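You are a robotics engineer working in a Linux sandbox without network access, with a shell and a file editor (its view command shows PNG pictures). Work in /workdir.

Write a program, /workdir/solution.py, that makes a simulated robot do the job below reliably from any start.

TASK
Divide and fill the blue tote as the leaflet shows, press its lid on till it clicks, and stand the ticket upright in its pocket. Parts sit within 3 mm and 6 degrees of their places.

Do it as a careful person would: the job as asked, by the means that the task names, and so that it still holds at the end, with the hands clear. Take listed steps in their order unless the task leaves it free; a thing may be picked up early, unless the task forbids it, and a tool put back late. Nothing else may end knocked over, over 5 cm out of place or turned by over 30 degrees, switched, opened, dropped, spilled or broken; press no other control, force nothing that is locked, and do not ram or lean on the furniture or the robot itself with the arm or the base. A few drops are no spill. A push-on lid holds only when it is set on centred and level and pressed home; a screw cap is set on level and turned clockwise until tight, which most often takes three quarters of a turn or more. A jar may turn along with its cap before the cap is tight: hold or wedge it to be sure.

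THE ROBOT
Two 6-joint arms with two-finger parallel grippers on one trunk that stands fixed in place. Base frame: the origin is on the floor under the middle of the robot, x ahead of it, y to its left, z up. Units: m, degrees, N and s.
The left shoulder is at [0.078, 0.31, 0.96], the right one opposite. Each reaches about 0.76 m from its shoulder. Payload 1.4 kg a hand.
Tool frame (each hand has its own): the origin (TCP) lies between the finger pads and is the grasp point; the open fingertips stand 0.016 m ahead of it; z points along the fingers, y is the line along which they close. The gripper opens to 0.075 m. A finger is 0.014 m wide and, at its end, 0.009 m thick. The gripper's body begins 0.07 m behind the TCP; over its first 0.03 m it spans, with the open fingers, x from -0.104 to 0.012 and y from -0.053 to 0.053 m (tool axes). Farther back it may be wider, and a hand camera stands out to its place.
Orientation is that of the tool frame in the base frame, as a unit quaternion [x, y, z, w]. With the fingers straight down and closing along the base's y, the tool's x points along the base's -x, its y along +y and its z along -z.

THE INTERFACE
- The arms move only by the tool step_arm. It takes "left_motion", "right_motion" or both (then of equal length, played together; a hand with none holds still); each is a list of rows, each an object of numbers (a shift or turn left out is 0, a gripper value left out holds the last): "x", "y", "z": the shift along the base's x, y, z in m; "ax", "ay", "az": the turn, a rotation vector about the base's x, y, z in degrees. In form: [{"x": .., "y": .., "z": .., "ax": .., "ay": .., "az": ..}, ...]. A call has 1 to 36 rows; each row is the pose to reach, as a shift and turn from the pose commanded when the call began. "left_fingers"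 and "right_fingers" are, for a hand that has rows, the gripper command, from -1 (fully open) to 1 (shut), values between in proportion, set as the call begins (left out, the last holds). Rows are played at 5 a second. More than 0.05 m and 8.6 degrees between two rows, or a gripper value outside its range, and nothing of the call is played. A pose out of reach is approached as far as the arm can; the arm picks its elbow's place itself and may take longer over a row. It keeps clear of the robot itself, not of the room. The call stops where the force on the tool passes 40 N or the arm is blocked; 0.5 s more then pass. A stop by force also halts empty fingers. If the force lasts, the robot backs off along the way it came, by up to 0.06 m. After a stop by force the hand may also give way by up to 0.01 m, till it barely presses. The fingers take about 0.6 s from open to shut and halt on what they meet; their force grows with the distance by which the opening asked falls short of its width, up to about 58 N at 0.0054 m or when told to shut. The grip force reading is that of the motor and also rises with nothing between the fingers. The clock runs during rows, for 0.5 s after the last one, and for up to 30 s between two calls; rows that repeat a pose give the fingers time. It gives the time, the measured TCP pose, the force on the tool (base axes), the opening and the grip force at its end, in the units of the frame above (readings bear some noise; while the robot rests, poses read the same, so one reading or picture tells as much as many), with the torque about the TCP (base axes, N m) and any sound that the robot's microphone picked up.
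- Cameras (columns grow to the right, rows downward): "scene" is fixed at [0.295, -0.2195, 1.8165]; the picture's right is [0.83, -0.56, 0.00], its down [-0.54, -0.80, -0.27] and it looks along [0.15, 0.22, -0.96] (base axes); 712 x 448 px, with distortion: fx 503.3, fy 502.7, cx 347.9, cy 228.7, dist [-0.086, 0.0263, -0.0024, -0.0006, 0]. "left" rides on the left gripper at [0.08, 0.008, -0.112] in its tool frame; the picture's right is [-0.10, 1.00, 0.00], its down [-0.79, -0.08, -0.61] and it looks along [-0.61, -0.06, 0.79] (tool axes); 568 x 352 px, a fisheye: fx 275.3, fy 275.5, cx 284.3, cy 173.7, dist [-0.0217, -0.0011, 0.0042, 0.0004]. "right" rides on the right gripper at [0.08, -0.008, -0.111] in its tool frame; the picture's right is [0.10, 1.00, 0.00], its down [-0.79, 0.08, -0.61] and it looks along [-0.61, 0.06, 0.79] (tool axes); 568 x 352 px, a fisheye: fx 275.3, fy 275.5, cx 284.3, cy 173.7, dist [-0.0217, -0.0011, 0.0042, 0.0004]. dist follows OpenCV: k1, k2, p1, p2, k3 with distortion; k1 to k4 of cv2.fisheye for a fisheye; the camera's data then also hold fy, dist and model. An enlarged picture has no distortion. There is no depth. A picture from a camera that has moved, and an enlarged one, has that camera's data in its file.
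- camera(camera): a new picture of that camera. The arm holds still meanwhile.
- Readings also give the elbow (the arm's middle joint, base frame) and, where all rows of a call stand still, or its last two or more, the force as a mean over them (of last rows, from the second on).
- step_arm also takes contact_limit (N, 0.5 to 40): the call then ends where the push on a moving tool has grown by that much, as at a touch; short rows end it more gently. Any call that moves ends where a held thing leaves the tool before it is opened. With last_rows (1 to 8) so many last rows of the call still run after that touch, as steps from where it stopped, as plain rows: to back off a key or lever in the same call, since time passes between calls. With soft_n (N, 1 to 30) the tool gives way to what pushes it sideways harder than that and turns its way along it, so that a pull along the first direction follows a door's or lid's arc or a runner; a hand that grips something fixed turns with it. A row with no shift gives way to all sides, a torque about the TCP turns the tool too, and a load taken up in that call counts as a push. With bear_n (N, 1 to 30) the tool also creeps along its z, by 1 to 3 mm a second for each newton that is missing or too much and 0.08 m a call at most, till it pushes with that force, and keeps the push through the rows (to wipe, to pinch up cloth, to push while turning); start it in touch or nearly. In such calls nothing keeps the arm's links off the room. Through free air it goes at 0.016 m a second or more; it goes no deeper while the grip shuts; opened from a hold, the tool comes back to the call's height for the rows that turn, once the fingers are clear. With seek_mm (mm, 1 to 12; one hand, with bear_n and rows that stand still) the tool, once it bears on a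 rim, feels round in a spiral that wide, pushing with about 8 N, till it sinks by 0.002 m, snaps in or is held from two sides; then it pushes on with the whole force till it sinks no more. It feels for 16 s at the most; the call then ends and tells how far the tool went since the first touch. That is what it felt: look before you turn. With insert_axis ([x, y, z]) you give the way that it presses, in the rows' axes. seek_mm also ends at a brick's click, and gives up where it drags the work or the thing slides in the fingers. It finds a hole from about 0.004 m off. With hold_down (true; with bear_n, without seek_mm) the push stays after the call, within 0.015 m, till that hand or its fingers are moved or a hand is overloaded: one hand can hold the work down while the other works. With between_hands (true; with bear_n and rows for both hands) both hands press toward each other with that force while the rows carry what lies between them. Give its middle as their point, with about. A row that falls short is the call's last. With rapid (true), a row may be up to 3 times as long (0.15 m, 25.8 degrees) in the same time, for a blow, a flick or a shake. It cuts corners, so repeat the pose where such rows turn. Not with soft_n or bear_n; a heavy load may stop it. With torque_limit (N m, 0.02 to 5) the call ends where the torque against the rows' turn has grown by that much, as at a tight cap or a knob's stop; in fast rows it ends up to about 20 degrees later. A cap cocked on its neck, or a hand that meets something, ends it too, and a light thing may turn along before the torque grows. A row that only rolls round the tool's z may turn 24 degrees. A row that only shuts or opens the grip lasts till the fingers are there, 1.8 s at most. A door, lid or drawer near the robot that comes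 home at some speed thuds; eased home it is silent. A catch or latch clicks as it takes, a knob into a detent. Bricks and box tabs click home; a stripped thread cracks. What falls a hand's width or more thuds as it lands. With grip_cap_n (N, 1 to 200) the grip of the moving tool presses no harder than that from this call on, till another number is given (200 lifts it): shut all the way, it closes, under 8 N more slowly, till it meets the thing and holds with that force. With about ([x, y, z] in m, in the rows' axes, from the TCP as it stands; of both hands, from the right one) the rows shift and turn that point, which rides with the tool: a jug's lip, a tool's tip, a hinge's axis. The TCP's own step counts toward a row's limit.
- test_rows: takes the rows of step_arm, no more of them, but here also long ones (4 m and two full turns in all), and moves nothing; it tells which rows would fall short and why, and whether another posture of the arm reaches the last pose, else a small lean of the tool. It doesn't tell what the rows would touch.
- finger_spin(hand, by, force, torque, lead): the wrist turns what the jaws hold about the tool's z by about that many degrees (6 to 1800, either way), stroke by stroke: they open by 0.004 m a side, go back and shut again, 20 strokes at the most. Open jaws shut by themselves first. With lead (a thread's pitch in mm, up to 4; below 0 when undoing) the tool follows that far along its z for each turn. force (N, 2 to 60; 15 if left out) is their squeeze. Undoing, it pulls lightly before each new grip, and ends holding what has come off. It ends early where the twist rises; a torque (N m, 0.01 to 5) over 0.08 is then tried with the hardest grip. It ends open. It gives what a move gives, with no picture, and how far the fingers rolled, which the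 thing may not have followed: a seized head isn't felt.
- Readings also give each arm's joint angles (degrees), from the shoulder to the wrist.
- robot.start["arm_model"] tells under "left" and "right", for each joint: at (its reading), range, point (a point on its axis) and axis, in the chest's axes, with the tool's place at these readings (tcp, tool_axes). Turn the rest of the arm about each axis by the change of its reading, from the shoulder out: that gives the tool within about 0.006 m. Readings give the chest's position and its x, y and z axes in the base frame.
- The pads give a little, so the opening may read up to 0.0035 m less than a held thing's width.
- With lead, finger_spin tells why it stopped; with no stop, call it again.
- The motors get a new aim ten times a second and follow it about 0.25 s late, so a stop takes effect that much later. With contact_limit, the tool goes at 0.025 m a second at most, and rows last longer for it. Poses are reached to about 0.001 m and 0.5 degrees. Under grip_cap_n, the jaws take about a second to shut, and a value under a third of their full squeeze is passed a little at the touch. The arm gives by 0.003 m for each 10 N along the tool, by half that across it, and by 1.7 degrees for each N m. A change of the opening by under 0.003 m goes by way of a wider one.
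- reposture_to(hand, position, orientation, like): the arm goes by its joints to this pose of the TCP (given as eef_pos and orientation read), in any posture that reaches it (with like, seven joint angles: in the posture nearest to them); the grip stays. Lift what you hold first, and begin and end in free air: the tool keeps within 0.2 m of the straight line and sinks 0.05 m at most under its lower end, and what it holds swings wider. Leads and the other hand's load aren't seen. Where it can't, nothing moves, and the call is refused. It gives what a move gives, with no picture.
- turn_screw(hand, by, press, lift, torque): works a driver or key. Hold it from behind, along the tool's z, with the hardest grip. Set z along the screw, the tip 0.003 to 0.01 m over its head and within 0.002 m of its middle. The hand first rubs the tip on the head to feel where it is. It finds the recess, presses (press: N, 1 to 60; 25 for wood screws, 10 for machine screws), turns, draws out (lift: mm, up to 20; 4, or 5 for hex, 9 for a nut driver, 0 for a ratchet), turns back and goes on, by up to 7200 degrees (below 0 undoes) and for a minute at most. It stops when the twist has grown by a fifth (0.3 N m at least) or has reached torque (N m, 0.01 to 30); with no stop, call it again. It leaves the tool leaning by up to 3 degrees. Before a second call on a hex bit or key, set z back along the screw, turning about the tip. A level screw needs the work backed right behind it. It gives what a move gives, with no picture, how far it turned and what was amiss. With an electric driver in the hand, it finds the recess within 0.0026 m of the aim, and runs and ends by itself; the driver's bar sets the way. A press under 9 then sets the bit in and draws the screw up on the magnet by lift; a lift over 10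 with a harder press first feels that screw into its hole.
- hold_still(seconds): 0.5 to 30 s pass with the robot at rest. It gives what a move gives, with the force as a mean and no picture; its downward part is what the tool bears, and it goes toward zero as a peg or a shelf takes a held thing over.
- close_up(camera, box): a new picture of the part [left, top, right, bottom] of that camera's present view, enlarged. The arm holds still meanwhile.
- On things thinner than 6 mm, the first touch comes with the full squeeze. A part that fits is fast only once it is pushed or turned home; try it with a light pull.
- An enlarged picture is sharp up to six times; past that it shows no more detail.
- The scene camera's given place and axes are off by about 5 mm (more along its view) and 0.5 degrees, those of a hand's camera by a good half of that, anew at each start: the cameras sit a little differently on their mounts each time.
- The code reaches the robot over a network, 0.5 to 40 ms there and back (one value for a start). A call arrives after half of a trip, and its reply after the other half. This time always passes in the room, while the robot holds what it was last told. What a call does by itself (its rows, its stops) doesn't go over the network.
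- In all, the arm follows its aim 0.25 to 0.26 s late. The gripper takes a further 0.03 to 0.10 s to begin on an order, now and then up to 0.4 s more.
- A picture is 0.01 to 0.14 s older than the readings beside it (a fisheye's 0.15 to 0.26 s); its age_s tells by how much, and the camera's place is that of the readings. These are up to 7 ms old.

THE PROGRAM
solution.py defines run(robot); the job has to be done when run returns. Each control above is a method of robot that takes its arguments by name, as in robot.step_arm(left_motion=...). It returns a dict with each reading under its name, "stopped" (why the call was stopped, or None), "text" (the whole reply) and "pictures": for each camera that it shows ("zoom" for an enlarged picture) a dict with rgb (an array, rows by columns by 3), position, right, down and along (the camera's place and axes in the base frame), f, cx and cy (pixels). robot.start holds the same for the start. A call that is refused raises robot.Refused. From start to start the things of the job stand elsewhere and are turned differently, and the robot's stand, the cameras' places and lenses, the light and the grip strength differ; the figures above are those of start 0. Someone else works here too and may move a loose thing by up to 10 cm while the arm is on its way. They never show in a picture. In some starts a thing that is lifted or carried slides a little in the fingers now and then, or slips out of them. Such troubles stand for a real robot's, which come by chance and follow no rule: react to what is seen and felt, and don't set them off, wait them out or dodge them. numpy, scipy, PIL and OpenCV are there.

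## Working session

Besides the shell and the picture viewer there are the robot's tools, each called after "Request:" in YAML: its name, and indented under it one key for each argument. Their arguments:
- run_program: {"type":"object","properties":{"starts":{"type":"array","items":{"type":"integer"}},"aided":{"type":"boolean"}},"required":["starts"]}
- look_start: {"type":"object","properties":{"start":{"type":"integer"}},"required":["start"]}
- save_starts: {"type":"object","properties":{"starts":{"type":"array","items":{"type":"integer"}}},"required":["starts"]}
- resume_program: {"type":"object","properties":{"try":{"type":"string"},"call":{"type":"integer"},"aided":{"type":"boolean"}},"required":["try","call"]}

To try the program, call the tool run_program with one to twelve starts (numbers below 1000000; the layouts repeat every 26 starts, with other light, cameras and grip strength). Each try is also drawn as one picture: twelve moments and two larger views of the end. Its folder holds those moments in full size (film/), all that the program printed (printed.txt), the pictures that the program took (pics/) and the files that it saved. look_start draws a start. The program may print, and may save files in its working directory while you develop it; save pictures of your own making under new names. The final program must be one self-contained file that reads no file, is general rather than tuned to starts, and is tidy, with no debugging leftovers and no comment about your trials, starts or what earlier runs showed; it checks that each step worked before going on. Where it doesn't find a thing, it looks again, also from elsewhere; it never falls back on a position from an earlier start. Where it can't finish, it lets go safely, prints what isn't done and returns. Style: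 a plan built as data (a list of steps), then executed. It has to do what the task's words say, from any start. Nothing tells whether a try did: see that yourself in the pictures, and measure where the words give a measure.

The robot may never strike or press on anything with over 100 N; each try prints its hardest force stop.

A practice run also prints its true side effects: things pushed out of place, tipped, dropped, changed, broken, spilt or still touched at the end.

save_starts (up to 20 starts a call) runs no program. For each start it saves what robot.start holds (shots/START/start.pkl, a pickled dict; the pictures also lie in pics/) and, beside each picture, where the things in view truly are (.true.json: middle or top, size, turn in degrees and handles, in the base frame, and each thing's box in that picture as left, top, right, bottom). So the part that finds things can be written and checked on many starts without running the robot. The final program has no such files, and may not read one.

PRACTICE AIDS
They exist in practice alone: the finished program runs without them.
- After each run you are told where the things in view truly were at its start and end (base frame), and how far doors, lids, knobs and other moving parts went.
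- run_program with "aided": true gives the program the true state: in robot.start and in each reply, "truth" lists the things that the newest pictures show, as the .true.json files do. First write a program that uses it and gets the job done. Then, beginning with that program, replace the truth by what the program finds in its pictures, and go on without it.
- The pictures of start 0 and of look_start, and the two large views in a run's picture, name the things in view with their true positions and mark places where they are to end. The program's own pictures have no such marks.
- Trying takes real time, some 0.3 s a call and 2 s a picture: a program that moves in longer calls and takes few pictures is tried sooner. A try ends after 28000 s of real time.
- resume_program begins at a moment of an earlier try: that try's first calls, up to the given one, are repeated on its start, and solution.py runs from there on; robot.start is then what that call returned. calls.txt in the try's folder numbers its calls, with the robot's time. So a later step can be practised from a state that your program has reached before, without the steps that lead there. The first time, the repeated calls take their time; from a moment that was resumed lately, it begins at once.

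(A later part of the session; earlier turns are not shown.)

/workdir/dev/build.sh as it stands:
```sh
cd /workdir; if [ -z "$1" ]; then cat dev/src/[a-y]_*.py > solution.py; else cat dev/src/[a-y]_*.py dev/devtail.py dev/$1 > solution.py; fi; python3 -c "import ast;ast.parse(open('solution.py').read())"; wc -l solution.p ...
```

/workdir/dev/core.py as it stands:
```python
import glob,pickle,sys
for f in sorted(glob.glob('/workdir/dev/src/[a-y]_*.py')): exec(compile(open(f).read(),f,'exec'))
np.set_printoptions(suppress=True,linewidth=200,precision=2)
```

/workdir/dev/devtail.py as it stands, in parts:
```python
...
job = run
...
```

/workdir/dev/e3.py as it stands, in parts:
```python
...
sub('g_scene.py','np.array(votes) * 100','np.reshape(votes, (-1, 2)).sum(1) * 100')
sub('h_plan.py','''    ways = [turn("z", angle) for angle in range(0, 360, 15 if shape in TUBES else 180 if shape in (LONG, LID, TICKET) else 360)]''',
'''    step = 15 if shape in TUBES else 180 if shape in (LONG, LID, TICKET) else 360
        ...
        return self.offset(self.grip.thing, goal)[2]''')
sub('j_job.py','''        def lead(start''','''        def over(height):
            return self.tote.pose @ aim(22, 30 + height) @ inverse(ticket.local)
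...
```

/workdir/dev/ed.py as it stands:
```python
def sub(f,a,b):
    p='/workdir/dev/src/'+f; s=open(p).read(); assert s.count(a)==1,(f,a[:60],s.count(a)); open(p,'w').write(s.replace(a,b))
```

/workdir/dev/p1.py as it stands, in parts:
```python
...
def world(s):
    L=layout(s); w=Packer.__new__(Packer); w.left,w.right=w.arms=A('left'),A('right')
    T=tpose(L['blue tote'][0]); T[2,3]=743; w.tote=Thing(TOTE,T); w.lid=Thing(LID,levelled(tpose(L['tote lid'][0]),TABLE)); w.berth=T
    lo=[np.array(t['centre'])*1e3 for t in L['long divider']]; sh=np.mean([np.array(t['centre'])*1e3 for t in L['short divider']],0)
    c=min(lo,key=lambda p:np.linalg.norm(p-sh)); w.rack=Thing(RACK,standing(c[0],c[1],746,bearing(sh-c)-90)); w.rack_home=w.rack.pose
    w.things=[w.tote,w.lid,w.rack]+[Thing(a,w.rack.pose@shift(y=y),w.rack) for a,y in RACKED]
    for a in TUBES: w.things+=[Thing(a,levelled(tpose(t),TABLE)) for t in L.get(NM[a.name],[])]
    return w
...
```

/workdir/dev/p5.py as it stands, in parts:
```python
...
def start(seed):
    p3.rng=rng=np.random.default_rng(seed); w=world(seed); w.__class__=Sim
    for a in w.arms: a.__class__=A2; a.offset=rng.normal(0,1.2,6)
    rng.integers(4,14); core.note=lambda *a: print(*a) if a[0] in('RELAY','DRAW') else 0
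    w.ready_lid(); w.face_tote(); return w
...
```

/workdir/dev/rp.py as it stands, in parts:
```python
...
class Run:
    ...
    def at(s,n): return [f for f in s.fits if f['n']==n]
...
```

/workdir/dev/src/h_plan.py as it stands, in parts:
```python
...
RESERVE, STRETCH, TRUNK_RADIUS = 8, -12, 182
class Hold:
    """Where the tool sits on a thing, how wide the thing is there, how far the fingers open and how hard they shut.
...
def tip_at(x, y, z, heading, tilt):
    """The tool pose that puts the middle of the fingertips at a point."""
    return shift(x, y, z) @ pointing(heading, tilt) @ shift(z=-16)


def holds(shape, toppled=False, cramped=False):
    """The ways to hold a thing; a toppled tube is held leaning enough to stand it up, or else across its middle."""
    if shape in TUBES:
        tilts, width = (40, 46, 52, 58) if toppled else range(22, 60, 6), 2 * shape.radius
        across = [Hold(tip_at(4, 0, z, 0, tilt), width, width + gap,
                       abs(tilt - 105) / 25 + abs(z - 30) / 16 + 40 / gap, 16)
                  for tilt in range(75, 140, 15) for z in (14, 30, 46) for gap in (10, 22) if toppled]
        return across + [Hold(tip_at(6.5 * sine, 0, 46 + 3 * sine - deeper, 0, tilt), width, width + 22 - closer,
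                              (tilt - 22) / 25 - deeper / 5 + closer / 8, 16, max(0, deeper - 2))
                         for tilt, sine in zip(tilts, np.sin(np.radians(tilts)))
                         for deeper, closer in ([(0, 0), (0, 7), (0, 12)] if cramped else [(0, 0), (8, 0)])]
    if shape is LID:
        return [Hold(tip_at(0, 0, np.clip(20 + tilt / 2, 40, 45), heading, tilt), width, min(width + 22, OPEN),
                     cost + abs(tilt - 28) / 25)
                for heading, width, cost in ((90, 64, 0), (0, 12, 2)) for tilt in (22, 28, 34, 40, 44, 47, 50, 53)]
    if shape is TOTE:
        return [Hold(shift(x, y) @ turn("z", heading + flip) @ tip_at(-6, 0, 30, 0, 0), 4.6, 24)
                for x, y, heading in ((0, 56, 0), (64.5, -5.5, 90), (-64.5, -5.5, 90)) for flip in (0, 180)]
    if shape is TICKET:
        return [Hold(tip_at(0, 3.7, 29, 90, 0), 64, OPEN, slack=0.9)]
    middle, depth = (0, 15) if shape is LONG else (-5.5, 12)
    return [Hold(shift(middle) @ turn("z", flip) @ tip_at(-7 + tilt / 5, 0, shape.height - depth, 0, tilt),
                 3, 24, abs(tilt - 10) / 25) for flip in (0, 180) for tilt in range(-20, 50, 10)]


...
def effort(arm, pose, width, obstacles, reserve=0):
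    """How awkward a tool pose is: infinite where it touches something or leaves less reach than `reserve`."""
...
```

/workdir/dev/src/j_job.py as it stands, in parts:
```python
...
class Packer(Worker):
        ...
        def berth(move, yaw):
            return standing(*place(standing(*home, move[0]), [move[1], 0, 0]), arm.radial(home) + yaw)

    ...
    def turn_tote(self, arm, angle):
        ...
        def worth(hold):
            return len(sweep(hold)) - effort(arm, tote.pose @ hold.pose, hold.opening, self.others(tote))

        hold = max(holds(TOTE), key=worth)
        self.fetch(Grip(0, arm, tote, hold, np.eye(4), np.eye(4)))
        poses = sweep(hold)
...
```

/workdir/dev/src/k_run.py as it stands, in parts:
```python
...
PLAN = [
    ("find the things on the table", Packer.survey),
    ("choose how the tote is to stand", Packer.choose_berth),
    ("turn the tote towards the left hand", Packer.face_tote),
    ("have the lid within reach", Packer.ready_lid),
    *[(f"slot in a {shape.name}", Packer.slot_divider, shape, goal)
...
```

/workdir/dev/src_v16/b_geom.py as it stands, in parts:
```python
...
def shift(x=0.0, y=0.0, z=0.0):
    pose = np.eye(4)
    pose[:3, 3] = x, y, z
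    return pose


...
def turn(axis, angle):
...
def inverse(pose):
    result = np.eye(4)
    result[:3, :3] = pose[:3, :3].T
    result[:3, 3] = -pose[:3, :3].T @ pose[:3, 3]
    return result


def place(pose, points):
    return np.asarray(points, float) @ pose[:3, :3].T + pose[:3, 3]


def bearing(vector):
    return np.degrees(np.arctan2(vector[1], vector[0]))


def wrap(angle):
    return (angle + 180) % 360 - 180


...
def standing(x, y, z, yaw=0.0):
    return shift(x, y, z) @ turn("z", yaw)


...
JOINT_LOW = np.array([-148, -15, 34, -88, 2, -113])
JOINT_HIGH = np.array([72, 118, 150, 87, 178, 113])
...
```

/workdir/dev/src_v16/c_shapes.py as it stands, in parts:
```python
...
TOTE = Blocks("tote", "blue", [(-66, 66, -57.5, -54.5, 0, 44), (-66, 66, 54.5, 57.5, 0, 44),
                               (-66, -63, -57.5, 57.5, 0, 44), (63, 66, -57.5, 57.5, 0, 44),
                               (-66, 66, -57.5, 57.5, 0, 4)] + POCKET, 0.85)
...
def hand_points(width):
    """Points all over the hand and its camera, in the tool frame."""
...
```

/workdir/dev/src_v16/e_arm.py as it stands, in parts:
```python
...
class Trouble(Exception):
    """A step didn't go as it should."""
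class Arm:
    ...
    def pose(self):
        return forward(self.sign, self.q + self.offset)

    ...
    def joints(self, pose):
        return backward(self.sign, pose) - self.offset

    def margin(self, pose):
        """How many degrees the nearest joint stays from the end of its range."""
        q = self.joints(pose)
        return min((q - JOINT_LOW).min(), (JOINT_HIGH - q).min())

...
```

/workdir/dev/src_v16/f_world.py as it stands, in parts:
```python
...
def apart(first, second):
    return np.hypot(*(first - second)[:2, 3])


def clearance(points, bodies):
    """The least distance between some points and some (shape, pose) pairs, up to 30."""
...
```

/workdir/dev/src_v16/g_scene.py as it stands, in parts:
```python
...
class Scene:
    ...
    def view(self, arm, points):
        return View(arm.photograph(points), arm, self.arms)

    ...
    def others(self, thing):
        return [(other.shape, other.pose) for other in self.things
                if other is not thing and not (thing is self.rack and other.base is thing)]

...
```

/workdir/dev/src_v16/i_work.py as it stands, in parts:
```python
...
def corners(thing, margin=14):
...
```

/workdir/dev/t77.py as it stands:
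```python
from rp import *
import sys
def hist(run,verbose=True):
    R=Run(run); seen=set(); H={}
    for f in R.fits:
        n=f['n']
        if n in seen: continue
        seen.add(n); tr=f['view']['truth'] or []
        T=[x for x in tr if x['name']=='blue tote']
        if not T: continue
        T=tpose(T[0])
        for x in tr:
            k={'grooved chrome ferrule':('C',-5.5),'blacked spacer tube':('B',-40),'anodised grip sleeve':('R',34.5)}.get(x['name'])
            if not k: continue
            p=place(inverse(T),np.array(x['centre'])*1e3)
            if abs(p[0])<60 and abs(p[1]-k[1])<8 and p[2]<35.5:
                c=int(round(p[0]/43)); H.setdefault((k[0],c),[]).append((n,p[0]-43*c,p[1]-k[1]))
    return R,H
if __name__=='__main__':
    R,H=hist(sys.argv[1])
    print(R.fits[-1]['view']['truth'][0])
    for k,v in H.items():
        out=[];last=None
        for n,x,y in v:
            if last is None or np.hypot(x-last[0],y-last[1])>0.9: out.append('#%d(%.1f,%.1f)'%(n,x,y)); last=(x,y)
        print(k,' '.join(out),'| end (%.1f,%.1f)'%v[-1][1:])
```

```bash
cd /workdir/dev; cp final_v3.py ../solution.py; cut -c1-150 ../runs/056_start221/notes.txt | head -90
```

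```text
#2 miss [-0.2 -0.4  0.1 -0.4 -0.5 -0.3] [ 0.   2.3  1.4 -2.3  0.   0. ]
#5 miss [-0.2 -0.8  2.2 -0.7 -0.1 -0.1] [-0.   2.3 -0.7 -2.3 -0.  -0. ]
#9 miss [-0.2 -0.5 -0.6  0.6 -0.3 -0.5] [ 0.   2.3  1.4 -2.3  0.   0. ]
#12 miss [-0.4 -0.5  1.5 -0.8 -0.4 -0.3] [-0.   2.3 -0.7 -2.3 -0.  -0. ]
#15 miss [-0.  -0.   1.2 -1.5 -0.1 -0.4] [ 0.   2.3  2.6 -3.2  0.   0. ]
#17 miss [ 0.  -0.7  0.5 -0.7  0.   0.1] [ 0.   2.3  2.4 -3.3  0.   0. ]
#20 miss [-0.  -0.8  0.4 -0.5 -0.7 -0.1] [ 0.   2.3  2.4 -3.3  0.   0. ]
#24 miss [-0.1 -0.6 -0.1  0.1 -0.1 -0.5] [ 0.   2.3  3.  -3.3  0.   0. ]
#26 miss [-0.1 -0.  -0.5 -0.  -0.2  0.1] [ 0.   2.3  2.5 -3.2  0.   0. ]
#29 miss [-0.2 -0.6  0.9 -1.4  0.1 -0.2] [ 0.   2.3  2.5 -3.2  0.   0. ]
#30 VOTES tote [  4.   -6.5 -10.1  -5.3 -27.1   5.6 -31.4 -29.4]
#32 miss [-0.7 -0.5  1.2 -1.1 -0.9 -0.7] [ 0.   2.3  2.2 -3.5  0.   0. ]
#36 miss [ 0.2 -0.7  1.  -1.   0.5  0.1] [ 0.   2.3  2.9 -3.2  0.   0. ]
#37 VOTES tote [  3.8  -6.5 -10.   -5.3 -27.2   5.7 -31.5 -29.5]
#37 VOTES lid [-0.1 -0.   0.  -0.   0. ]
#37 YAW -6.297973804463957 142.12573678565167
#40 miss [ 0.1 -1.2  1.4 -1.  -0.2  0.3] [ 0.   2.3  6.  -7.1  0.   0. ]
#41 hover tote [ 0.8 -0.4 -1.7 -0.4 -0.5 -0.2]
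#42 miss [-0.2  0.1 -0.2 -0.5 -0.1 -0.3] [ 0.   2.3  4.4 -6.4  0.   0. ]
#43 hover tote [-1.4  2.9  0.  -0.4 -0.5  0.1]
#44 miss [ 0.  -0.2  0.6 -0.4 -0.1  0.2] [ 0.   2.3  4.4 -6.4  0.   0. ]
#45 hover tote [-0.9 -1.2  0.9 -0.  -0.1 -0. ]
#46 down [-1.9 -1.2 -0.9 -0.2 -0.3  0.1] 1.9
#47 width 2.0
#57 hover tote [-5.2 25.4  2.   0.1  1.7 29.9]
#58 miss [ -0.   -0.8   1.6  -2.1  -0.9 -30. ] [ 0.   3.3  4.6 -7.9  0.   0. ]
#59 hover tote [-4.9 24.5  0.9  0.3  1.5 30. ]
#60 miss [ -0.2  -0.3   1.1  -1.2  -0.3 -30.1] [ 0.   3.3  4.6 -7.9  0.   0. ]
#61 hover tote [-7.1 22.3  2.6  0.2  0.4 29.9]
#62 miss [  0.   -0.   -0.3   0.1  -0.1 -30.2] [ 0.   3.3  4.6 -7.9  0.   0. ]
#63 hover tote [-4.6 22.4 -1.2  0.1  0.3 30.1]
#64 miss [  0.   -0.3   0.5  -0.3  -0.1 -30.1] [ 0.   3.3  4.6 -7.9  0.   0. ]
#65 hover tote [-6.3 23.6 -0.4  0.2  0.6 30.3]
#66 miss [  0.2  -0.1   0.2  -0.2  -0.  -30.2] [ 0.   3.3  4.6 -7.8  0.   0. ]
#67 hover tote [-6.  22.8  0.5 -0.  -0.3 30.2]
#68 miss [ -0.2   0.1  -0.    0.3  -0.  -30.3] [ 0.   3.3  4.6 -7.9  0.   0. ]
#69 hover tote [-6.8 22.4  0.1 -0.1 -0.1 30.2]
#70 miss [  0.1  -0.2   0.   -0.   -0.1 -29.9] [ 0.   3.3  4.6 -7.9  0.   0. ]
#71 hover tote [-5.9 22.7 -0.5 -0.   0.1 29.9]
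#71 trouble the hand doesn't come to rest over the tote
#72 YAW 88.01091840335421 142.12573678565167
#73 miss [ -0.3  -0.1   0.3  -0.4  -0.2 -30.2] [ 0.   3.3  4.6 -7.9  0.   0. ]
#74 hover tote [-7.4 22.   0.5 -0.1  0.4 30. ]
#75 miss [  0.   -0.4   0.7  -0.5   0.1 -30.4] [ 0.   3.3  4.6 -7.9  0.   0. ]
#76 hover tote [-7.1 23.   0.5  0.3  0.1 30.4]
#77 miss [  0.   -0.1  -0.2   0.2  -0.1 -30.4] [ 0.   3.3  4.6 -7.9  0.   0. ]
#78 hover tote [-5.1 22.7 -1.3  0.  -0.1 30.3]
#79 miss [  0.1   0.4  -0.4   0.2   0.1 -30.2] [ 0.   3.3  4.6 -7.9  0.   0. ]
#80 hover tote [-5.4 21.7  0.6 -0.1 -0.1 30.1]
#81 miss [ -0.2  -0.2   0.3  -0.2  -0.1 -30.4] [ 0.   3.3  4.6 -7.9  0.   0. ]
#82 hover tote [-7.  22.9 -0.2  0.   0.3 30.4]
#84 hover tote [-6.2 23.6  1.1  0.2 -0.2 30.7]
#85 miss [  0.3   0.1  -0.   -0.1   0.2 -30.3] [ 0.   3.3  4.6 -7.9  0.   0. ]
#86 hover tote [-5.1 23.5  0.3  0.1 -0.1 30.5]
#87 miss [  0.   -0.1   0.4  -0.3   0.1 -30.1] [ 0.   3.3  4.6 -7.9  0.   0. ]
#88 hover tote [-7.  23.   0.7  0.  -0.  30.2]
#88 trouble the hand doesn't come to rest over the tote
#89 YAW 88.11869440239357 142.12573678565167
#90 miss [  0.    0.3  -0.    0.1   0.1 -30.1] [ 0.   3.3  4.6 -7.9  0.   0. ]
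#91 hover tote [-6.3 21.8  1.4 -0.  -0.2 30. ]
#92 miss [ -0.2  -0.2  -0.3   0.8  -0.1 -30.2] [ 0.   3.3  4.6 -7.9  0.   0. ]
#93 hover tote [-7.3 22.2 -2.4 -0.2  0.2 30.1]
#94 miss [  0.2   0.6  -0.7   0.1   0.2 -30.5] [ 0.   3.3  4.6 -7.8  0.   0. ]
#95 hover tote [-4.5 21.5  0.6 -0.  -0.6 30.4]
#96 miss [  0.   -0.1   0.3  -0.2  -0.  -30.2] [ 0.   3.3  4.6 -7.9  0.   0. ]
#97 hover tote [-6.1 23.3  1.   0.  -0.  30.3]
#98 miss [ -0.1  -0.2   0.6  -0.5  -0.1 -30.1] [ 0.   3.3  4.6 -7.9  0.   0. ]
#99 hover tote [-7.5 22.6  1.1  0.   0.  30.1]
#100 miss [  0.3   0.    0.2  -0.2   0.1 -30.1] [ 0.   3.3  4.6 -7.9  0.   0. ]
#101 hover tote [-5.4 23.9  0.9  0.1  0.1 30.4]
#102 miss [  0.2  -0.1   0.1  -0.2   0.  -30.1] [ 0.   3.3  4.6 -7.9  0.   0. ]
#103 hover tote [-5.4 23.3 -0.3  0.2  0.1 30.3]
#104 miss [ -0.2   0.1   0.1  -0.4  -0.2 -30.3] [ 0.   3.3  4.6 -7.9  0.   0. ]
#105 hover tote [-5.7 21.4  1.   0.   0.2 30. ]
#105 trouble the hand doesn't come to rest over the tote
#106 YAW 87.92388777128788 142.12573678565167
#108 hover tote [-7.5 24.  -0.2 -0.1 -0.1 30.4]
#109 miss [ -0.   -0.2  -0.1   0.3   0.  -30.3] [ 0.   3.3  4.6 -7.9  0.   0. ]
#110 hover tote [-6.6 22.5 -1.1  0.  -0.1 30.2]
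#111 miss [  0.1  -0.4   0.6  -0.4  -0.  -30.2] [ 0.   3.3  4.6 -7.9  0.   0. ]
#112 hover tote [-6.6 24.2 -0.4  0.1  0.4 30.5]
#113 miss [ -0.1  -0.1   0.4  -0.3   0.1 -30.4] [ 0.   3.3  4.6 -7.9  0.   0. ]
#114 hover tote [-7.5 21.8  1.   0.  -0.2 30.2]
#115 miss [ -0.    0.4  -0.4   0.2  -0.  -30.3] [ 0.   3.3  4.6 -7.9  0.   0. ]
#116 hover tote [-5.8 22.   1.2 -0.2 -0.2 30.2]
#117 miss [  0.   -0.   -0.1   0.3  -0.2 -30.3] [ 0.   3.3  4.6 -7.9  0.   0. ]
#118 hover tote [-5.6 22.9 -1.3 -0.2  0.1 30.3]
#119 miss [  0.1   0.1  -0.   -0.2   0.1 -30.2] [ 0.   3.3  4.6 -7.9  0.   0. ]
#120 hover tote [-5.7 22.5  1.2 -0.  -0.1 30.2]
#121 miss [  0.3   0.1   0.    0.1   0.  -30. ] [ 0.   3.3  4.6 -7.9  0.   0. ]
```

```bash
cd /workdir/dev; for s in 248 241 247 244; do echo == $s; python3 t77.py 056_start$s | tail -n +2; grep -E -A1 "SPOIL|SHIFT|PLACED (red|chrome|black)|width|Trouble" ../runs/056_start$s/notes.txt | grep -E "SPOIL|SHIFT|PLACED (red|chrome|black)|width|Trouble" | awk '/SHIFT/{print prev; print; f=1; next} f&&/width/{print} f&&/PLACED/{print; f=0} {prev=$0}' | uniq | cut -c1-90; done; cat /tmp/t78.txt | tail -30
```

```text
== 248
('R', 0) #163(0.0,-0.2) #189(0.7,0.6) #246(0.7,2.0) #354(0.0,1.3) #519(0.7,2.0) | end (0.7,2.0)
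('R', -1) #189(2.0,-0.2) #279(2.0,1.3) | end (2.0,1.3)
('R', 1) #215(0.1,0.6) #390(-0.6,1.3) #519(0.1,2.0) | end (0.1,2.0)
('C', 0) #262(0.0,0.2) #289(2.1,1.0) #340(5.7,3.1) #354(2.8,0.2) #371(2.1,1.0) | end (2.1,1.0)
('C', -1) #289(-0.1,-0.5) | end (-0.1,-0.5)
('C', 1) #323(0.8,-1.2) #340(-2.0,-2.6) #354(0.1,-0.5) #390(-0.6,-1.2) #519(0.1,-0.5) | end (0.1,-0.5)
('B', 0) #417(0.0,-0.6) #484(2.1,-1.3) #500(0.7,0.1) | end (0.7,0.1)
('B', -1) #439(2.0,0.8) #519(-7.2,1.5) #532(-1.5,-1.3) #551(-0.1,-1.3) | end (-0.1,-1.3)
('B', 1) #469(-1.3,1.5) #569(0.1,0.1) | end (0.1,0.1)
#216 PLACED red sleeve True [ 1.6 34.9  3.7] [ 1.6  0.4 -0.3 -0.   0.  -0. ]
#216 SHIFT red sleeve left 22 -105 58 [ 0.7 34.9]
#227 width 35.1
#230 PLACED red sleeve True [ 1.3 35.1  3.8] [ 1.3  0.6 -0.2 -0.  -0.   0. ]
#324 SPOIL 4
#324 SHIFT chrome ferrule right 22 45 52 [ 0.4 -5.5]
#337 width 29.3
#340 PLACED chrome ferrule True [ 5.1 -2.6  4. ] [ 5.1  2.9  0.   0.   0.  -0. ]
#340 SHIFT chrome ferrule right 22 45 52 [ 5.  -3.5]
#351 width 29.4
#354 PLACED chrome ferrule True [ 2.8 -5.2  4.1] [ 2.8  0.3  0.1  0.1  0.  -0. ]
#354 SHIFT chrome ferrule left 22 -45 52 [ 3.4 -5.8]
#368 width 29.2
#371 PLACED chrome ferrule True [ 2.8 -4.5  4. ] [ 2.8  1.  -0.   0.   0.   0. ]
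#373 PLACED chrome ferrule True [43.7 -6.2  4. ] [ 0.7 -0.7 -0.   0.   0.  -0. ]
#373 SHIFT chrome ferrule right 22 45 52 [42.6 -5.5]
#387 width 28.9
#390 PLACED chrome ferrule True [42.7 -6.1  4. ] [-0.3 -0.6 -0.   0.1 -0.  -0. ]
#470 SPOIL 6
#470 SHIFT black tube right 22 -30 35.0 [  0.6 -40. ]
#481 width 24.2
#484 PLACED black tube True [  2.9 -41.6   4.1] [ 2.9 -1.6  0.1  0.   0.   0. ]
#484 SHIFT black tube left 22 -45 47.0 [  2.5 -42. ]
#497 width 23.8
#500 PLACED black tube True [  1.6 -39.7   4. ] [ 1.6  0.3  0.   0.   0.  -0. ]
#501 SPOIL -6
#501 SHIFT black tube right 22 0 47.0 [-43.6 -40. ]
#516 width 27.2
#519 PLACED black tube True [-50.1 -38.5   4.1] [-7.1  1.5  0.1 -0.1 -0.1 -0. ]
#519 SHIFT black tube right 22 -30 47.0 [-50.1 -39.3]
#529 width 23.8
#532 PLACED black tube True [-44.9 -40.9   4.1] [-1.9 -0.9  0.1  0.  -0.  -0. ]
#532 SHIFT black tube left 22 -150 47.0 [-45.3 -41.6]
#548 width 23.900000000000002
#551 PLACED black tube True [-43.  -42.3   4. ] [-0.  -2.3  0.   0.  -0.   0. ]
#552 PLACED black tube True [ 41.  -39.6   3.9] [-2.   0.4 -0.1 -0.  -0.  -0. ]
#552 SHIFT black tube right 22 -30 35.0 [ 40.6 -38.9]
#566 width 24.1
#569 PLACED black tube True [ 43.5 -39.7   4.2] [ 0.5  0.3  0.2 -0.1  0.   0. ]
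== 241
('R', 0) #190(0.1,-0.8) #278(0.5,0.6) #410(0.0,1.4) | end (0.0,1.4)
('R', -1) #215(0.2,-1.7) | end (0.2,-1.7)
('R', 1) #245(-1.3,0.5) | end (-1.3,0.5)
('C', 0) #291(1.0,-1.5) | end (1.0,-1.5)
('C', -1) #349(1.0,-2.4) | end (1.0,-2.4)
('C', 1) #388(-0.1,1.2) #430(1.7,2.1) #446(0.4,0.3) | end (0.4,0.3)
('B', 0) #470(0.6,-1.5) | end (0.6,-1.5)
('B', -1) #497(2.4,0.8) #557(-3.5,1.0) #570(-1.2,1.1) | end (-1.2,1.1)
('B', 1) #522(0.6,-0.5) | end (0.6,-0.5)
#246 PLACED red sleeve True [ 0.5 33.6  3.8] [ 0.5 -0.9 -0.2 -0.  -0.  -0. ]
#246 SHIFT red sleeve left 22 -105 58 [-0.2 34.1]
#259 width 34.4
#262 PLACED red sleeve True [ 0.3 33.7  3.8] [ 0.3 -0.8 -0.2 -0.   0.  -0. ]
#389 PLACED chrome ferrule True [ 0.7 -8.3  3.9] [ 0.7 -2.8 -0.1  0.1  0.   0. ]
#389 SHIFT chrome ferrule right 22 45 52 [-0.4 -5.5]
#407 width 29.4
#410 PLACED chrome ferrule True [ 0.5 -6.2  4.1] [ 0.5 -0.7  0.1 -0.1  0.1  0. ]
#412 SPOIL 4
#412 SHIFT chrome ferrule right 22 45 52 [43.4 -5.5]
#427 width 30.0
#430 PLACED chrome ferrule True [44.3 -2.8  4. ] [ 1.3  2.7  0.  -0.1  0.  -0. ]
#430 SHIFT chrome ferrule right 22 45 52 [44.8 -3.5]
#443 width 29.6
#446 PLACED chrome ferrule True [42.5 -4.8  4. ] [-0.5  0.7  0.  -0.   0.   0. ]
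#523 SPOIL -6
#523 SHIFT black tube left 22 -45 47.0 [ -0.6 -40. ]
#540 PLACED black tube True [  1.4 -41.1   4.1] [ 1.4 -1.1  0.1 -0.   0.   0. ]
#541 SPOIL -6
#541 SHIFT black tube right 22 0 40.0 [-43.6 -40. ]
#554 width 24.0
#557 PLACED black tube True [-46.3 -38.9   4.1] [-3.3  1.1  0.1 -0.1 -0.   0. ]
#557 SHIFT black tube right 22 0 40.0 [-46.3 -39.7]
#567 width 23.5
#570 PLACED black tube True [-44.3 -38.6   4.1] [-1.3  1.4  0.1 -0.1  0.   0. ]
== 247
('R', -1) #205(-0.2,0.8) | end (-0.2,0.8)
('B', 0) #419(-1.0,0.8) #495(1.2,1.4) #518(0.6,2.1) | end (0.6,2.1)
('C', 0) #419(-0.9,-1.8) | end (-0.9,-1.8)
('C', 1) #419(2.3,-0.1) | end (2.3,-0.1)
('C', -1) #419(-1.8,-1.6) | end (-1.8,-1.6)
('R', 0) #419(-0.7,0.7) | end (-0.7,0.7)
('R', 1) #419(-1.2,0.6) | end (-1.2,0.6)
('B', -1) #444(0.2,0.2) #535(-4.8,-0.2) #549(-2.0,-0.4) | end (-2.0,-0.4)
('B', 1) #479(-1.5,-0.8) | end (-1.5,-0.8)
#230 PLACED red sleeve True [-0.5 33.6  3.7] [-0.5 -0.9 -0.3  0.1  0.   0. ]
#230 SHIFT red sleeve right 22 90 58 [ 0.1 33. ]
#240 width 34.3
#243 PLACED red sleeve True [-0.1 35.7  3.6] [-0.1  1.2 -0.4 -0.1  0.1  0. ]
#323 PLACED chrome ferrule True [-0.4 -6.3  4.1] [-0.4 -0.8  0.1  0.   0.1  0. ]
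#323 SHIFT chrome ferrule right 22 45 52 [-0.4 -5.5]
#337 width 29.5
#340 PLACED chrome ferrule True [-0.8 -6.8  4.2] [-0.8 -1.3  0.2  0.1  0.   0. ]
#342 SPOIL 4
#342 SHIFT chrome ferrule left 28 180 40 [43.4 -5.5]
#361 width 29.4
#364 PLACED chrome ferrule True [46.1 -5.8  4.1] [ 3.1 -0.3  0.1  0.   0.1  0. ]
#364 SHIFT chrome ferrule right 22 45 52 [46.1 -5. ]
#376 width 28.8
#379 PLACED chrome ferrule True [45.4 -5.9  4. ] [ 2.4 -0.4 -0.   0.1  0.1 -0. ]
#379 SHIFT chrome ferrule left 22 150 40 [46.  -6.4]
#394 width 29.3
#397 PLACED chrome ferrule True [44.8 -6.5  4.1] [ 1.8 -1.   0.1  0.1  0.1 -0. ]
#480 SPOIL 6
#480 SHIFT black tube right 22 45 47.0 [  0.6 -40. ]
#492 width 24.299999999999997
#495 PLACED black tube True [  1.2 -38.1   3.9] [ 1.2  1.9 -0.1  0.   0.   0. ]
#495 SHIFT black tube left 22 -150 35.0 [  1.8 -38.7]
#515 width 24.1
#518 PLACED black tube True [  0.9 -39.5   4.2] [ 0.9  0.5  0.2  0.   0.  -0. ]
#519 SPOIL -6
#519 SHIFT black tube right 22 0 40.0 [-43.6 -40. ]
#532 width 24.2
#535 PLACED black tube True [-46.7 -39.5   4.1] [-3.7  0.5  0.1 -0.  -0.   0. ]
#535 SHIFT black tube right 22 0 40.0 [-46.7 -40.3]
#546 width 24.6
#549 PLACED black tube True [-44.3 -39.5   4.1] [-1.3  0.5  0.1 -0.  -0.  -0. ]
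== 244
('R', 0) #203(-1.6,-2.2) #217(-0.4,-0.3) | end (-0.4,-0.3)
('R', -1) #239(-0.1,0.9) #280(0.4,0.0) | end (0.4,0.0)
('R', 1) #280(0.7,-1.8) #297(0.2,-1.0) | end (0.2,-1.0)
('C', 0) #336(-0.5,1.1) #428(-1.2,-1.6) | end (-1.2,-1.6)
('C', -1) #367(-0.9,-0.5) | end (-0.9,-0.5)
('C', 1) #394(0.0,0.4) #428(-1.8,1.6) | end (-1.8,1.6)
('B', 0) #466(0.4,1.1) #534(-3.8,2.2) #563(-2.4,1.8) | end (-2.4,1.8)
('B', -1) #489(-0.0,-0.4) #534(0.5,-1.3) #581(3.1,0.3) #605(-0.0,-0.4) | end (-0.0,-0.4)
('B', 1) #518(-0.3,-1.4) | end (-0.3,-1.4)
#203 PLACED red sleeve True [-1.7 31.4  3.6] [-1.7 -3.1 -0.4 -0.   0.   0. ]
#203 SHIFT red sleeve left 22 60 58 [-1.5 32.5]
#214 width 34.4
#217 PLACED red sleeve True [-1.1 34.4  3.8] [-1.1 -0.1 -0.2  0.   0.   0. ]
#280 PLACED red sleeve True [44.8 32.   3.8] [ 1.8 -2.5 -0.2  0.1  0.1 -0. ]
#280 SHIFT red sleeve left 22 120 58 [44.5 32.5]
#294 width 34.2
#297 PLACED red sleeve True [43.  33.1  3.8] [-0.  -1.4 -0.2  0.   0.  -0. ]
#298 PLACED red sleeve True [-0.8 33.2  3.7] [-0.8 -1.3 -0.3 -0.   0.   0. ]
#298 SHIFT red sleeve left 22 90 58 [-0.  33.7]
#308 width 34.4
#311 PLACED red sleeve True [-1.4 34.4  3.7] [-1.4 -0.1 -0.3 -0.   0.   0. ]
#395 SPOIL -4
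#395 SHIFT chrome ferrule left 34 135 52 [-0.4 -5.5]
#406 width 28.8
#409 PLACED chrome ferrule True [-1.2 -4.9  4.2] [-1.2  0.6  0.2  0.  -0.  -0. ]
#411 SPOIL -4
#411 SHIFT chrome ferrule right 34 135 52 [42.6 -5.5]
#425 width 28.8
#428 PLACED chrome ferrule True [40.4 -4.3  4. ] [-2.6  1.2  0.   0.  -0.   0. ]
#428 SHIFT chrome ferrule left 22 30 40 [40.9 -3.7]
#440 width 29.5
#443 PLACED chrome ferrule True [40.9 -2.8  4. ] [-2.1  2.7 -0.  -0.  -0.   0. ]
#519 SPOIL -6
#519 SHIFT black tube right 22 150 35.0 [ -0.6 -40. ]
#531 width 24.0
#534 PLACED black tube True [ -4.4 -39.    4.1] [-4.4  1.   0.1  0.  -0.  -0. ]
#534 SHIFT black tube right 22 180 40.0 [ -4.  -38.3]
#548 PLACED black tube True [ -4.  -39.2   4.2] [-4.   0.8  0.2  0.  -0.  -0. ]
#548 SHIFT black tube right 22 180 40.0 [ -4.  -38.3]
#560 width 24.400000000000002
#563 PLACED black tube True [ -1.8 -39.4   4.2] [-1.8  0.6  0.2  0.  -0.  -0. ]
#564 SPOIL 6
#564 SHIFT black tube left 28 45 47.0 [-42.4 -40. ]
#578 width 24.5
#581 PLACED black tube True [-41.2 -39.6   4.1] [ 1.8  0.4  0.1 -0.   0.   0. ]
#581 SHIFT black tube right 22 180 35.0 [-40.6 -40.2]
#602 width 24.1
#605 PLACED black tube True [-42.9 -41.3   4.2] [ 0.1 -1.3  0.2  0.1  0.  -0. ]
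043_215 2.0 
043_216 2.4 
043_217 3.4 B0 #331r28(-1.2,-1.0) #386r34(-3.0,1.6) end(-3.0,1.6)
043_219 2.3 
043_220 4.3 C0 #244r22(0.8,0.8) #270r22(4.4,0.9) #293r22(-4.2,1.0) end(-4.2,1.0)
044_215 2.3 
044_218 2.2 
044_221 2.6 
044_222 4.4 C0 #221r22(1.4,-1.2) #248r22(4.9,-1.9) end(4.2,-1.2)
044_223 5.0 C0 #223r22(-1.4,0.6) #297r22(-5.0,0.9) end(-5.0,0.9)
044_224 2.9 
044_225 2.4 
044_226 3.2 R0 #157r28(-1.8,2.7) end(-1.8,2.7)
046_206 5.4 C0 #251l22(1.0,0.5) #300r40(-6.3,0.6) end(-5.3,0.9)
046_215 2.1 
046_229 5.9 C0 #230l22(2.2,0.7) #258r28(-1.2,1.8) #309r28(-5.4,2.3) end(-5.4,2.3)
047_230 3.0 B-1 #371r28(0.4,2.9) end(0.4,2.9)
047_231 4.1 C0 #241l22(-0.0,0.2) #264l22(4.1,0.3) #297l34(-4.1,0.2) end(-4.1,0.2) | B0 #321l22(-1.1,0.3) #381r40(-3.6,1.7) end(-3.6,1.7) | B1 #381r40(-2.2,2.2) end(-2.2,2.2)
047_232 3.1 R0 #169l22(1.3,-0.9) #205l40(-3.1,-0.1) end(-3.1,-0.1)
047_233 1.9 
047_234 3.6 R1 #236r22(-1.9,1.5) #480l0(-2.2,2.9) end(-2.2,2.9)
047_241 3.0 C0 #246r22(0.6,-2.8) #307l40(-0.7,-2.5) #436l0(-2.1,-2.1) end(-2.1,-2.1)
049_206 2.3 
049_210 3.5 R-1 #184r22(2.2,-2.4) end(3.0,-1.8)
049_220 2.0 
049_229 2.9 
049_231 2.9 
R 147 mean [-0.01 -0.16  0.09 -0.4 ] sd [1.17 1.18 1.04 1.2 ]
C 147 mean [-0.34 -0.09  0.08 -0.16] sd [1.55 1.19 1.04 1.16]
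B 147 mean [-0.22  0.2  -0.16  0.02] sd [1.06 1.04 1.01 1.07]
```

```bash
cd /workdir/dev; cat rp.py | head -60; cat t94.py | head -40
```

```text
from dv import *
SH={s.name:s for s in (TOTE,CLOSED,LID,RACK,LONG,SHORT,TICKET,GLINT,End(LONG))+TUBES}; SH["ends"]=SH["end"]
NM={'tote':'blue tote','lid':'tote lid','long divider':'long divider','short divider':'short divider','ticket':'batch ticket','red sleeve':'anodised grip sleeve','chrome ferrule':'grooved chrome ferrule','black tube':'blacked spacer tube'}
class H:
    def __init__(s,w,p): s.width,s.pose=w,p
class Run:
    def __init__(s,name):
        s.dir=(glob.glob('/workdir/runs/%s'%name) or sorted(glob.glob('/workdir/runs/%s*'%name)))[-1]; s.fits,c=pickle.load(open(s.dir+'/log.pkl','rb')); s.calls=dict(c)
        zs=[int(l.split()[0]) for l in open(s.dir+'/calls.txt') if l.split()[-1]=='close_up']; s.files=dict(zip(zs,sorted(glob.glob(s.dir+'/pics/*zoom.png'),key=lambda p:int(p.split('/')[-1].split('_')[0]))))
        for f in s.fits: f['n']=f['view']['n']; f['G']=[(SH[n],p) for n,p in f['group']]; f['O']=[(SH[n],p) for n,p in f['others']]; f['name']=f['group'][0][0] if len(f['group'])==1 else 'rack'
    WB=True
    def gain(s,side): return white_balance(cv2.imread(s.dir+'/pics/000_%s.png'%side)[...,::-1]) if s.WB else np.ones(3,np.float32)
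    def view(s,f):
        r=f['view']; a=RecArm(r['side'],f['mount']); a.offset=f['offset']; a.q=r['q']; a.gain=s.gain(r['side'])
        raw=cv2.imread(s.files[r['n']])[...,::-1]
        off,a.offset,a.mount=a.offset,r['offset'],r['mount']
        v=View(dict(rgb=raw,f=r['f'],cx=r['c'][0],cy=r['c'][1]),a,[H(*h) for h in r['hands']]); v.raw=raw; a.offset,a.mount=off,f['mount']; return v
    def at(s,n): return [f for f in s.fits if f['n']==n]
    def pic(s,n,k=1,last=9):
        F=s.at(n)[-last:]; v=s.view(F[0]); im=overlay(v,[],k)
        for j,f in enumerate(F):
            for u in v.contour(f['G'],f['pose'],f['O'])[0]: cv2.circle(im,tuple(np.round(((u+.5)*k-.5)*8).astype(int)),6,[(0,255,0),(0,255,255),(0,0,255)][j%3],-1,cv2.LINE_AA,3)
        return im
    def table(s,a=0,b=9999):
        for f in s.fits:
            if a<=f['n']<=b and f['last']: print(f['n'],f['view']['side'][0],f['name'],'%.2f'%f['score'],f['points'],np.round(untwist(inverse(f['guess'])@f['pose']),1))
    def truth(s,n,name): return [(np.round(np.array(t['centre'])*1e3).astype(int).tolist(),t['yaw']) for t in s.at(n)[0]['view']['truth'] or [] if t['name']==NM[name]]
    def show(s,ns,cols=3,size=None,k=1): mont([s.pic(n,k) if s.at(n) else cv2.imread(s.files[n]) for n in ns],cols,size,labels=ns)
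from p1 import *
import time
B=pickle.load(open('berths.pkl','rb'))
for s in (0,1,7,10,13,14,19,22,23):
    w=world(s); w.tote.put(B[s] if not isinstance(B[s],tuple) else B[s][0]); out=[]
    w.things=[w.tote,w.lid,w.rack]
    for shape in (LONG,SHORT,SLEEVE,FERRULE,SPACER):
        row=[Thing(shape,w.tote.pose@g,w.tote) for g in PLACES[shape]]; w.things+=row
        if shape in TUBES:
          p=20-shape.radius
          for i,dx,dy in ((0,-p,2),(0,p,0),(1,p,-2),(2,-p,0)):
            t=row[i]; t.local=shift(dx,dy)@PLACES[shape][i]; goal=w.tote.pose@PLACES[shape][i]
            g=centring_grip(w.arms,t,goal,w.others(None))
            out.append('   --     ' if g.cost==np.inf else '%s%2d +%d %.1f'%(g.arm.side[0],round(180-tilt_of(g.hold.pose)),g.hold.opening-g.hold.width,abs(place(inverse(goal@g.end),t.position)[0])))
            t.local=PLACES[shape][i]
          out.append('|')
    print(s,*out,flush=True)
```

```bash
cd /workdir/dev; cat p1.py; cat > t95.py <<'E'
from p1 import *
from rp import Run
R=Run('056_start221'); f=R.at(71)[-1]
w=world(13); arm=w.left; arm.offset=f['offset']; print(arm.offset)
f0=R.at(45)[-1]
for ff in (f0,f):
  tote=ff['pose']; O=ff['O']; print(tote[:3,3],bearing(tote[:,0]),[(s.name,p[:2,3].round()) for s,p in O])
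  for h in holds(TOTE):
    p=tote@h.pose; pts=place(p,hand_points(h.opening))
    print(h.pose[:2,3].round(),'q',arm.joints(p).round(),'m %.0f'%arm.margin(p),'trunk %.0f'%(np.hypot(*pts[pts[:,2]<930,:2].T).min()-TRUNK_RADIUS),'clear %.0f'%clearance(pts[pts[:,2]<830],O),effort(arm,p,h.opening,O), 'R',effort(w.right,p,h.opening,O))
print(JOINT_LOW,JOINT_HIGH)
E
python3 t95.py
```

```text
from rp import *
import core, sys
def note(*a): pass
core.note=note
class A(Arm):
    def __init__(s,side): s.side=side; s.sign=1 if side=='left' else -1; s.offset=np.zeros(6); s.mount=MOUNT[side]
def world(s):
    L=layout(s); w=Packer.__new__(Packer); w.left,w.right=w.arms=A('left'),A('right')
    T=tpose(L['blue tote'][0]); T[2,3]=743; w.tote=Thing(TOTE,T); w.lid=Thing(LID,levelled(tpose(L['tote lid'][0]),TABLE)); w.berth=T
    lo=[np.array(t['centre'])*1e3 for t in L['long divider']]; sh=np.mean([np.array(t['centre'])*1e3 for t in L['short divider']],0)
    c=min(lo,key=lambda p:np.linalg.norm(p-sh)); w.rack=Thing(RACK,standing(c[0],c[1],746,bearing(sh-c)-90)); w.rack_home=w.rack.pose
    w.things=[w.tote,w.lid,w.rack]+[Thing(a,w.rack.pose@shift(y=y),w.rack) for a,y in RACKED]
    for a in TUBES: w.things+=[Thing(a,levelled(tpose(t),TABLE)) for t in L.get(NM[a.name],[])]
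    return w
if __name__=='__main__':
  for s in range(26):
    w=world(s); arm=w.left; out=[]
    def cost(pose,part): return min(h.cost+effort(arm,pose@part.local@h.pose,h.opening,[]) for h in holds(part.shape))
    P=[p for p in w.things if p.base is w.rack]; P.sort(key=lambda p:p.local[1,3])
    print(s,np.round([cost(w.rack.pose,p) for p in P],1),end=' ')
    if max(cost(w.rack.pose,p) for p in P[1:])>3:
        print([(way,sense*angle,round(max(cost(pose,p) for p in P[2:]),1),round(clearance(place(pose,RACK.top_edge()[0]),w.others(w.rack)))) for way,angle in DRAWS for sense in (-1,1) for pose in [w.rack_home@shift(y=-way)@turn('z',sense*angle)]],end='')
    print()
[-0.17  0.61 -0.01  2.35  1.26 -1.27]
[291.    -6.82 744.57] -6.301379409580174 [('lid', array([483., 159.])), ('rack', array([414., 315.])), ('short divider', array([451., 321.])), ('short divider', array([489., 327.])), ('long divider', array([376., 309.])), ('long divider', array([414., 315.])), ('ticket', array([339., 303.])), ('red sleeve', array([515.,  29.])), ('red sleeve', array([ 459., -189.])), ('red sleeve', array([ 246., -140.])), ('black tube', array([ 394., -146.])), ('black tube', array([ 299., -242.])), ('black tube', array([215., 113.])), ('chrome ferrule', array([ 547., -147.])), ('chrome ferrule', array([ 398., -284.])), ('chrome ferrule', array([ 509., -267.]))]
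[-6. 56.] q [ 44.  36. 101.  42.  90.  38.] m 28 trunk 3 clear 30 3.279142504031657 R 3.4508217349723065
[ 6. 56.] q [  52.   26.  118.   36.   89. -133.] m -20 trunk 13 clear 30 inf R inf
[ 64. -12.] q [ 44.  42.  90.  47.  90. 129.] m -16 trunk 121 clear 30 inf R 1.3960428529909135
[64.  1.] q [ 51.  54.  69.  56.  89. -44.] m 21 trunk 121 clear 30 1.481039958562511 R inf
[-64. -12.] q [ 58.  26. 118.  36.  89. 143.] m -30 trunk -8 clear 30 inf R inf
[-64.   1.] q [ 65.  37. 100.  43.  89. -30.] m 7 trunk -8 clear 30 inf R inf
[282.99  -4.08 745.6 ] 88.01091840335421 [('lid', array([483., 159.])), ('rack', array([414., 315.])), ('short divider', array([451., 321.])), ('short divider', array([489., 327.])), ('long divider', array([376., 309.])), ('long divider', array([414., 315.])), ('ticket', array([339., 303.])), ('red sleeve', array([515.,  29.])), ('red sleeve', array([ 459., -189.])), ('red sleeve', array([ 246., -140.])), ('black tube', array([ 394., -146.])), ('black tube', array([ 299., -242.])), ('black tube', array([215., 113.])), ('chrome ferrule', array([ 547., -147.])), ('chrome ferrule', array([ 398., -284.])), ('chrome ferrule', array([ 509., -267.]))]
[-6. 56.] q [ 57.  23. 123.  31.  88. 146.] m -33 trunk -7 clear 30 inf R inf
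[ 6. 56.] q [ 64.  34. 104.  39.  88. -27.] m 8 trunk -7 clear 30 inf R inf
[ 64. -12.] q [  51.   22.  124.   31.   88. -130.] m -17 trunk 10 clear 30 inf R inf
[64.  1.] q [ 42.  32. 109.  37.  88.  41.] m 30 trunk -1 clear 30 inf R inf
[-64. -12.] q [  63.   40.   93.   44.   88. -118.] m -5 trunk 10 clear 30 inf R inf
[-64.   1.] q [54. 49. 77. 51. 88. 53.] m 18 trunk -4 clear 30 inf R inf
[-148  -15   34  -88    2 -113] [ 72 118 150  87 178 113]
```

```bash
cd /workdir/dev; python3 - <<'E'
from ed import sub
sub('h_plan.py','''        return [Hold(shift(x, y) @ turn("z", heading + flip) @ tip_at(-6, 0, 30, 0, 0), 4.6, 24)
                for x, y, heading in ((0, 56, 0), (64.5, -5.5, 90), (-64.5, -5.5, 90)) for flip in (0, 180)]
''','''        return [Hold(shift(x, y) @ turn("z", heading + flip) @ tip_at(-6, 0, 30, 0, tilt), 4.6, 24, abs(tilt) / 1.5)
                for x, y, heading in ((0, 56, 0), (64.5, -5.5, 90), (-64.5, -5.5, 90)) for flip in (0, 180)
                for tilt in (0, -6, -12, -18)]
''')
sub('j_job.py','''            return len(sweep(hold)) - effort(arm, tote.pose @ hold.pose, hold.opening, self.others(tote))

        hold = max(holds(TOTE), key=worth)
''','''            reaching = effort(arm, tote.pose @ hold.pose, hold.opening, self.others(tote))
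            return -np.inf if reaching == np.inf or not sweep(hold) else len(sweep(hold)) - reaching - hold.cost

        hold = max(holds(TOTE), key=worth)
        if worth(hold) == -np.inf:
            raise Trouble("the tote's walls are out of reach")
''')
E
cat core.py | head -20; cat > t96.py <<'E'
from p1 import *
from rp import Run
R=Run('056_start221'); f=R.at(71)[-1]
w=world(13); arm=w.left; arm.offset=f['offset']; O=f['O']
def plan(pose,berth,tilts):
    out=[]
    for _ in range(5):
        angle=wrap(bearing(berth[:,0])-bearing(pose[:,0]))
        if abs(angle)<6 and apart(pose,berth)<15: return out
        def sweep(hold):
            poses=[standing(*berth[:2,3],743,bearing(pose[:,0])+part)@hold.pose for part in np.linspace(0,angle,int(abs(angle)/6)+2)]
            return list(itertools.takewhile(lambda p: effort(arm,p,hold.opening,[],12)<np.inf,poses))
        def worth(hold):
            r=effort(arm,pose@hold.pose,hold.opening,O)
            if r==np.inf: return -np.inf
            n=len(sweep(hold)); return n-r-hold.cost if n else -np.inf
        H=[h for h in holds(TOTE) if tilts or h.cost==0]; W=[worth(h) for h in H]
        if max(W)==-np.inf: return out+['FAIL']
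        h=H[int(np.argmax(W))]; new=sweep(h)[-1]@inverse(h.pose); out.append('%d(%d)'%(wrap(bearing(new[:,0])-bearing(pose[:,0])),h.cost*1.5)); pose=new
    return out+['MANY']
print(plan(f['pose'],standing(291,-7,743,142),1))
for x in (275,283,291):
  for yaw in (-6,30,60,88,110,-40,-90,-150):
    print(x,yaw,plan(standing(x,-5,744,yaw),standing(x,-5,743,142),0),plan(standing(x,-5,744,yaw),standing(x,-5,743,142),1),flush=True)
E
cat dv.py | head -12; time python3 t96.py
```

```text
import glob,pickle,sys
for f in sorted(glob.glob('/workdir/dev/src/[a-y]_*.py')): exec(compile(open(f).read(),f,'exec'))
np.set_printoptions(suppress=True,linewidth=200,precision=2)
from core import *
from mont import mont
from lay import layout
MOUNT={'left':twist([79.9,7.7,-111.5,-28.43,-31.34,91.76]),'right':twist([80.2,-7.9,-111.5,-30.58,-27.72,81.10])}
def q6(r,h): q=r[h+'_joint angles']; return np.array([q[0],q[1],q[3],q[4],q[5],q[6]])
class FakeArm:
    def __init__(s,r,h): s.sign=1 if h=='left' else -1; s.q=q6(r,h); s.width=r[h+'_width']*1e3; s.mount=MOUNT[h]; s.offset=np.zeros(6)
    def eye_at(s,q): return forward(s.sign,q+s.offset)@s.mount
    @property
    def pose(s): return forward(s.sign,s.q+s.offset)
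def oldviews(run):
    log=pickle.load(open(f'/workdir/runs/{run}/log.pkl','rb')); V={}
['53(6)']
275 -6 ['82(0)', '0(0)', '0(0)', '0(0)', '0(0)', 'MANY'] ['82(0)', '65(12)']
275 30 ['47(0)', '0(0)', '0(0)', '0(0)', '0(0)', 'MANY'] ['47(0)', '64(12)']
275 60 ['17(0)', '0(0)', '0(0)', '0(0)', '0(0)', 'MANY'] ['17(0)', '64(12)']
275 88 ['FAIL'] ['54(6)']
275 110 ['32(0)'] ['32(0)']
275 -40 ['-124(0)', '-53(0)'] ['-124(0)', '-53(0)']
275 -90 ['-75(0)', '-52(0)'] ['-128(12)']
275 -150 ['-68(0)'] ['-68(0)']
283 -6 ['88(0)', '0(0)', '0(0)', '0(0)', '0(0)', 'MANY'] ['88(0)', '59(6)']
283 30 ['53(0)', '0(0)', '0(0)', '0(0)', '0(0)', 'MANY'] ['53(0)', '58(6)']
283 60 ['23(0)', '0(0)', '0(0)', '0(0)', '0(0)', 'MANY'] ['23(0)', '58(6)']
283 88 ['FAIL'] ['54(6)']
283 110 ['32(0)'] ['32(0)']
283 -40 ['-130(0)', '-47(0)'] ['-130(0)', '-47(0)']
283 -90 ['-81(0)', '-46(0)'] ['-128(12)']
283 -150 ['-68(0)'] ['-68(0)']
291 -6 ['94(0)', '53(0)'] ['94(0)', '53(0)']
291 30 ['58(0)', '53(0)'] ['58(0)', '53(0)']
291 60 ['29(0)', '52(0)'] ['29(0)', '52(0)']
291 88 ['54(0)'] ['54(0)']
291 110 ['32(0)'] ['32(0)']
291 -40 ['-130(0)', '-47(0)'] ['-130(0)', '-47(0)']
291 -90 ['-81(0)', '-46(0)'] ['-128(6)']
291 -150 ['-68(0)'] ['-68(0)']
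real	0m6.889s
user	0m6.826s
sys	0m0.144s
```

```bash
cd /workdir/dev; cat > xe.py <<'E'
LOUD=('YAW','width','down')
_h=holds
def holds(shape,*a,**k):
    H=_h(shape,*a,**k)
    return [h for h in H if h.cost>(5 if PROXY.start['time']==0 and PROXY.n%2 else 9)] if shape is TOTE else H
PLAN[3:]=[("look",lambda p:[p.view(p.left,corners(p.tote))])]
def main(robot): job(robot)
E
sh build.sh xe.py
```

```text
1922 solution.py
```

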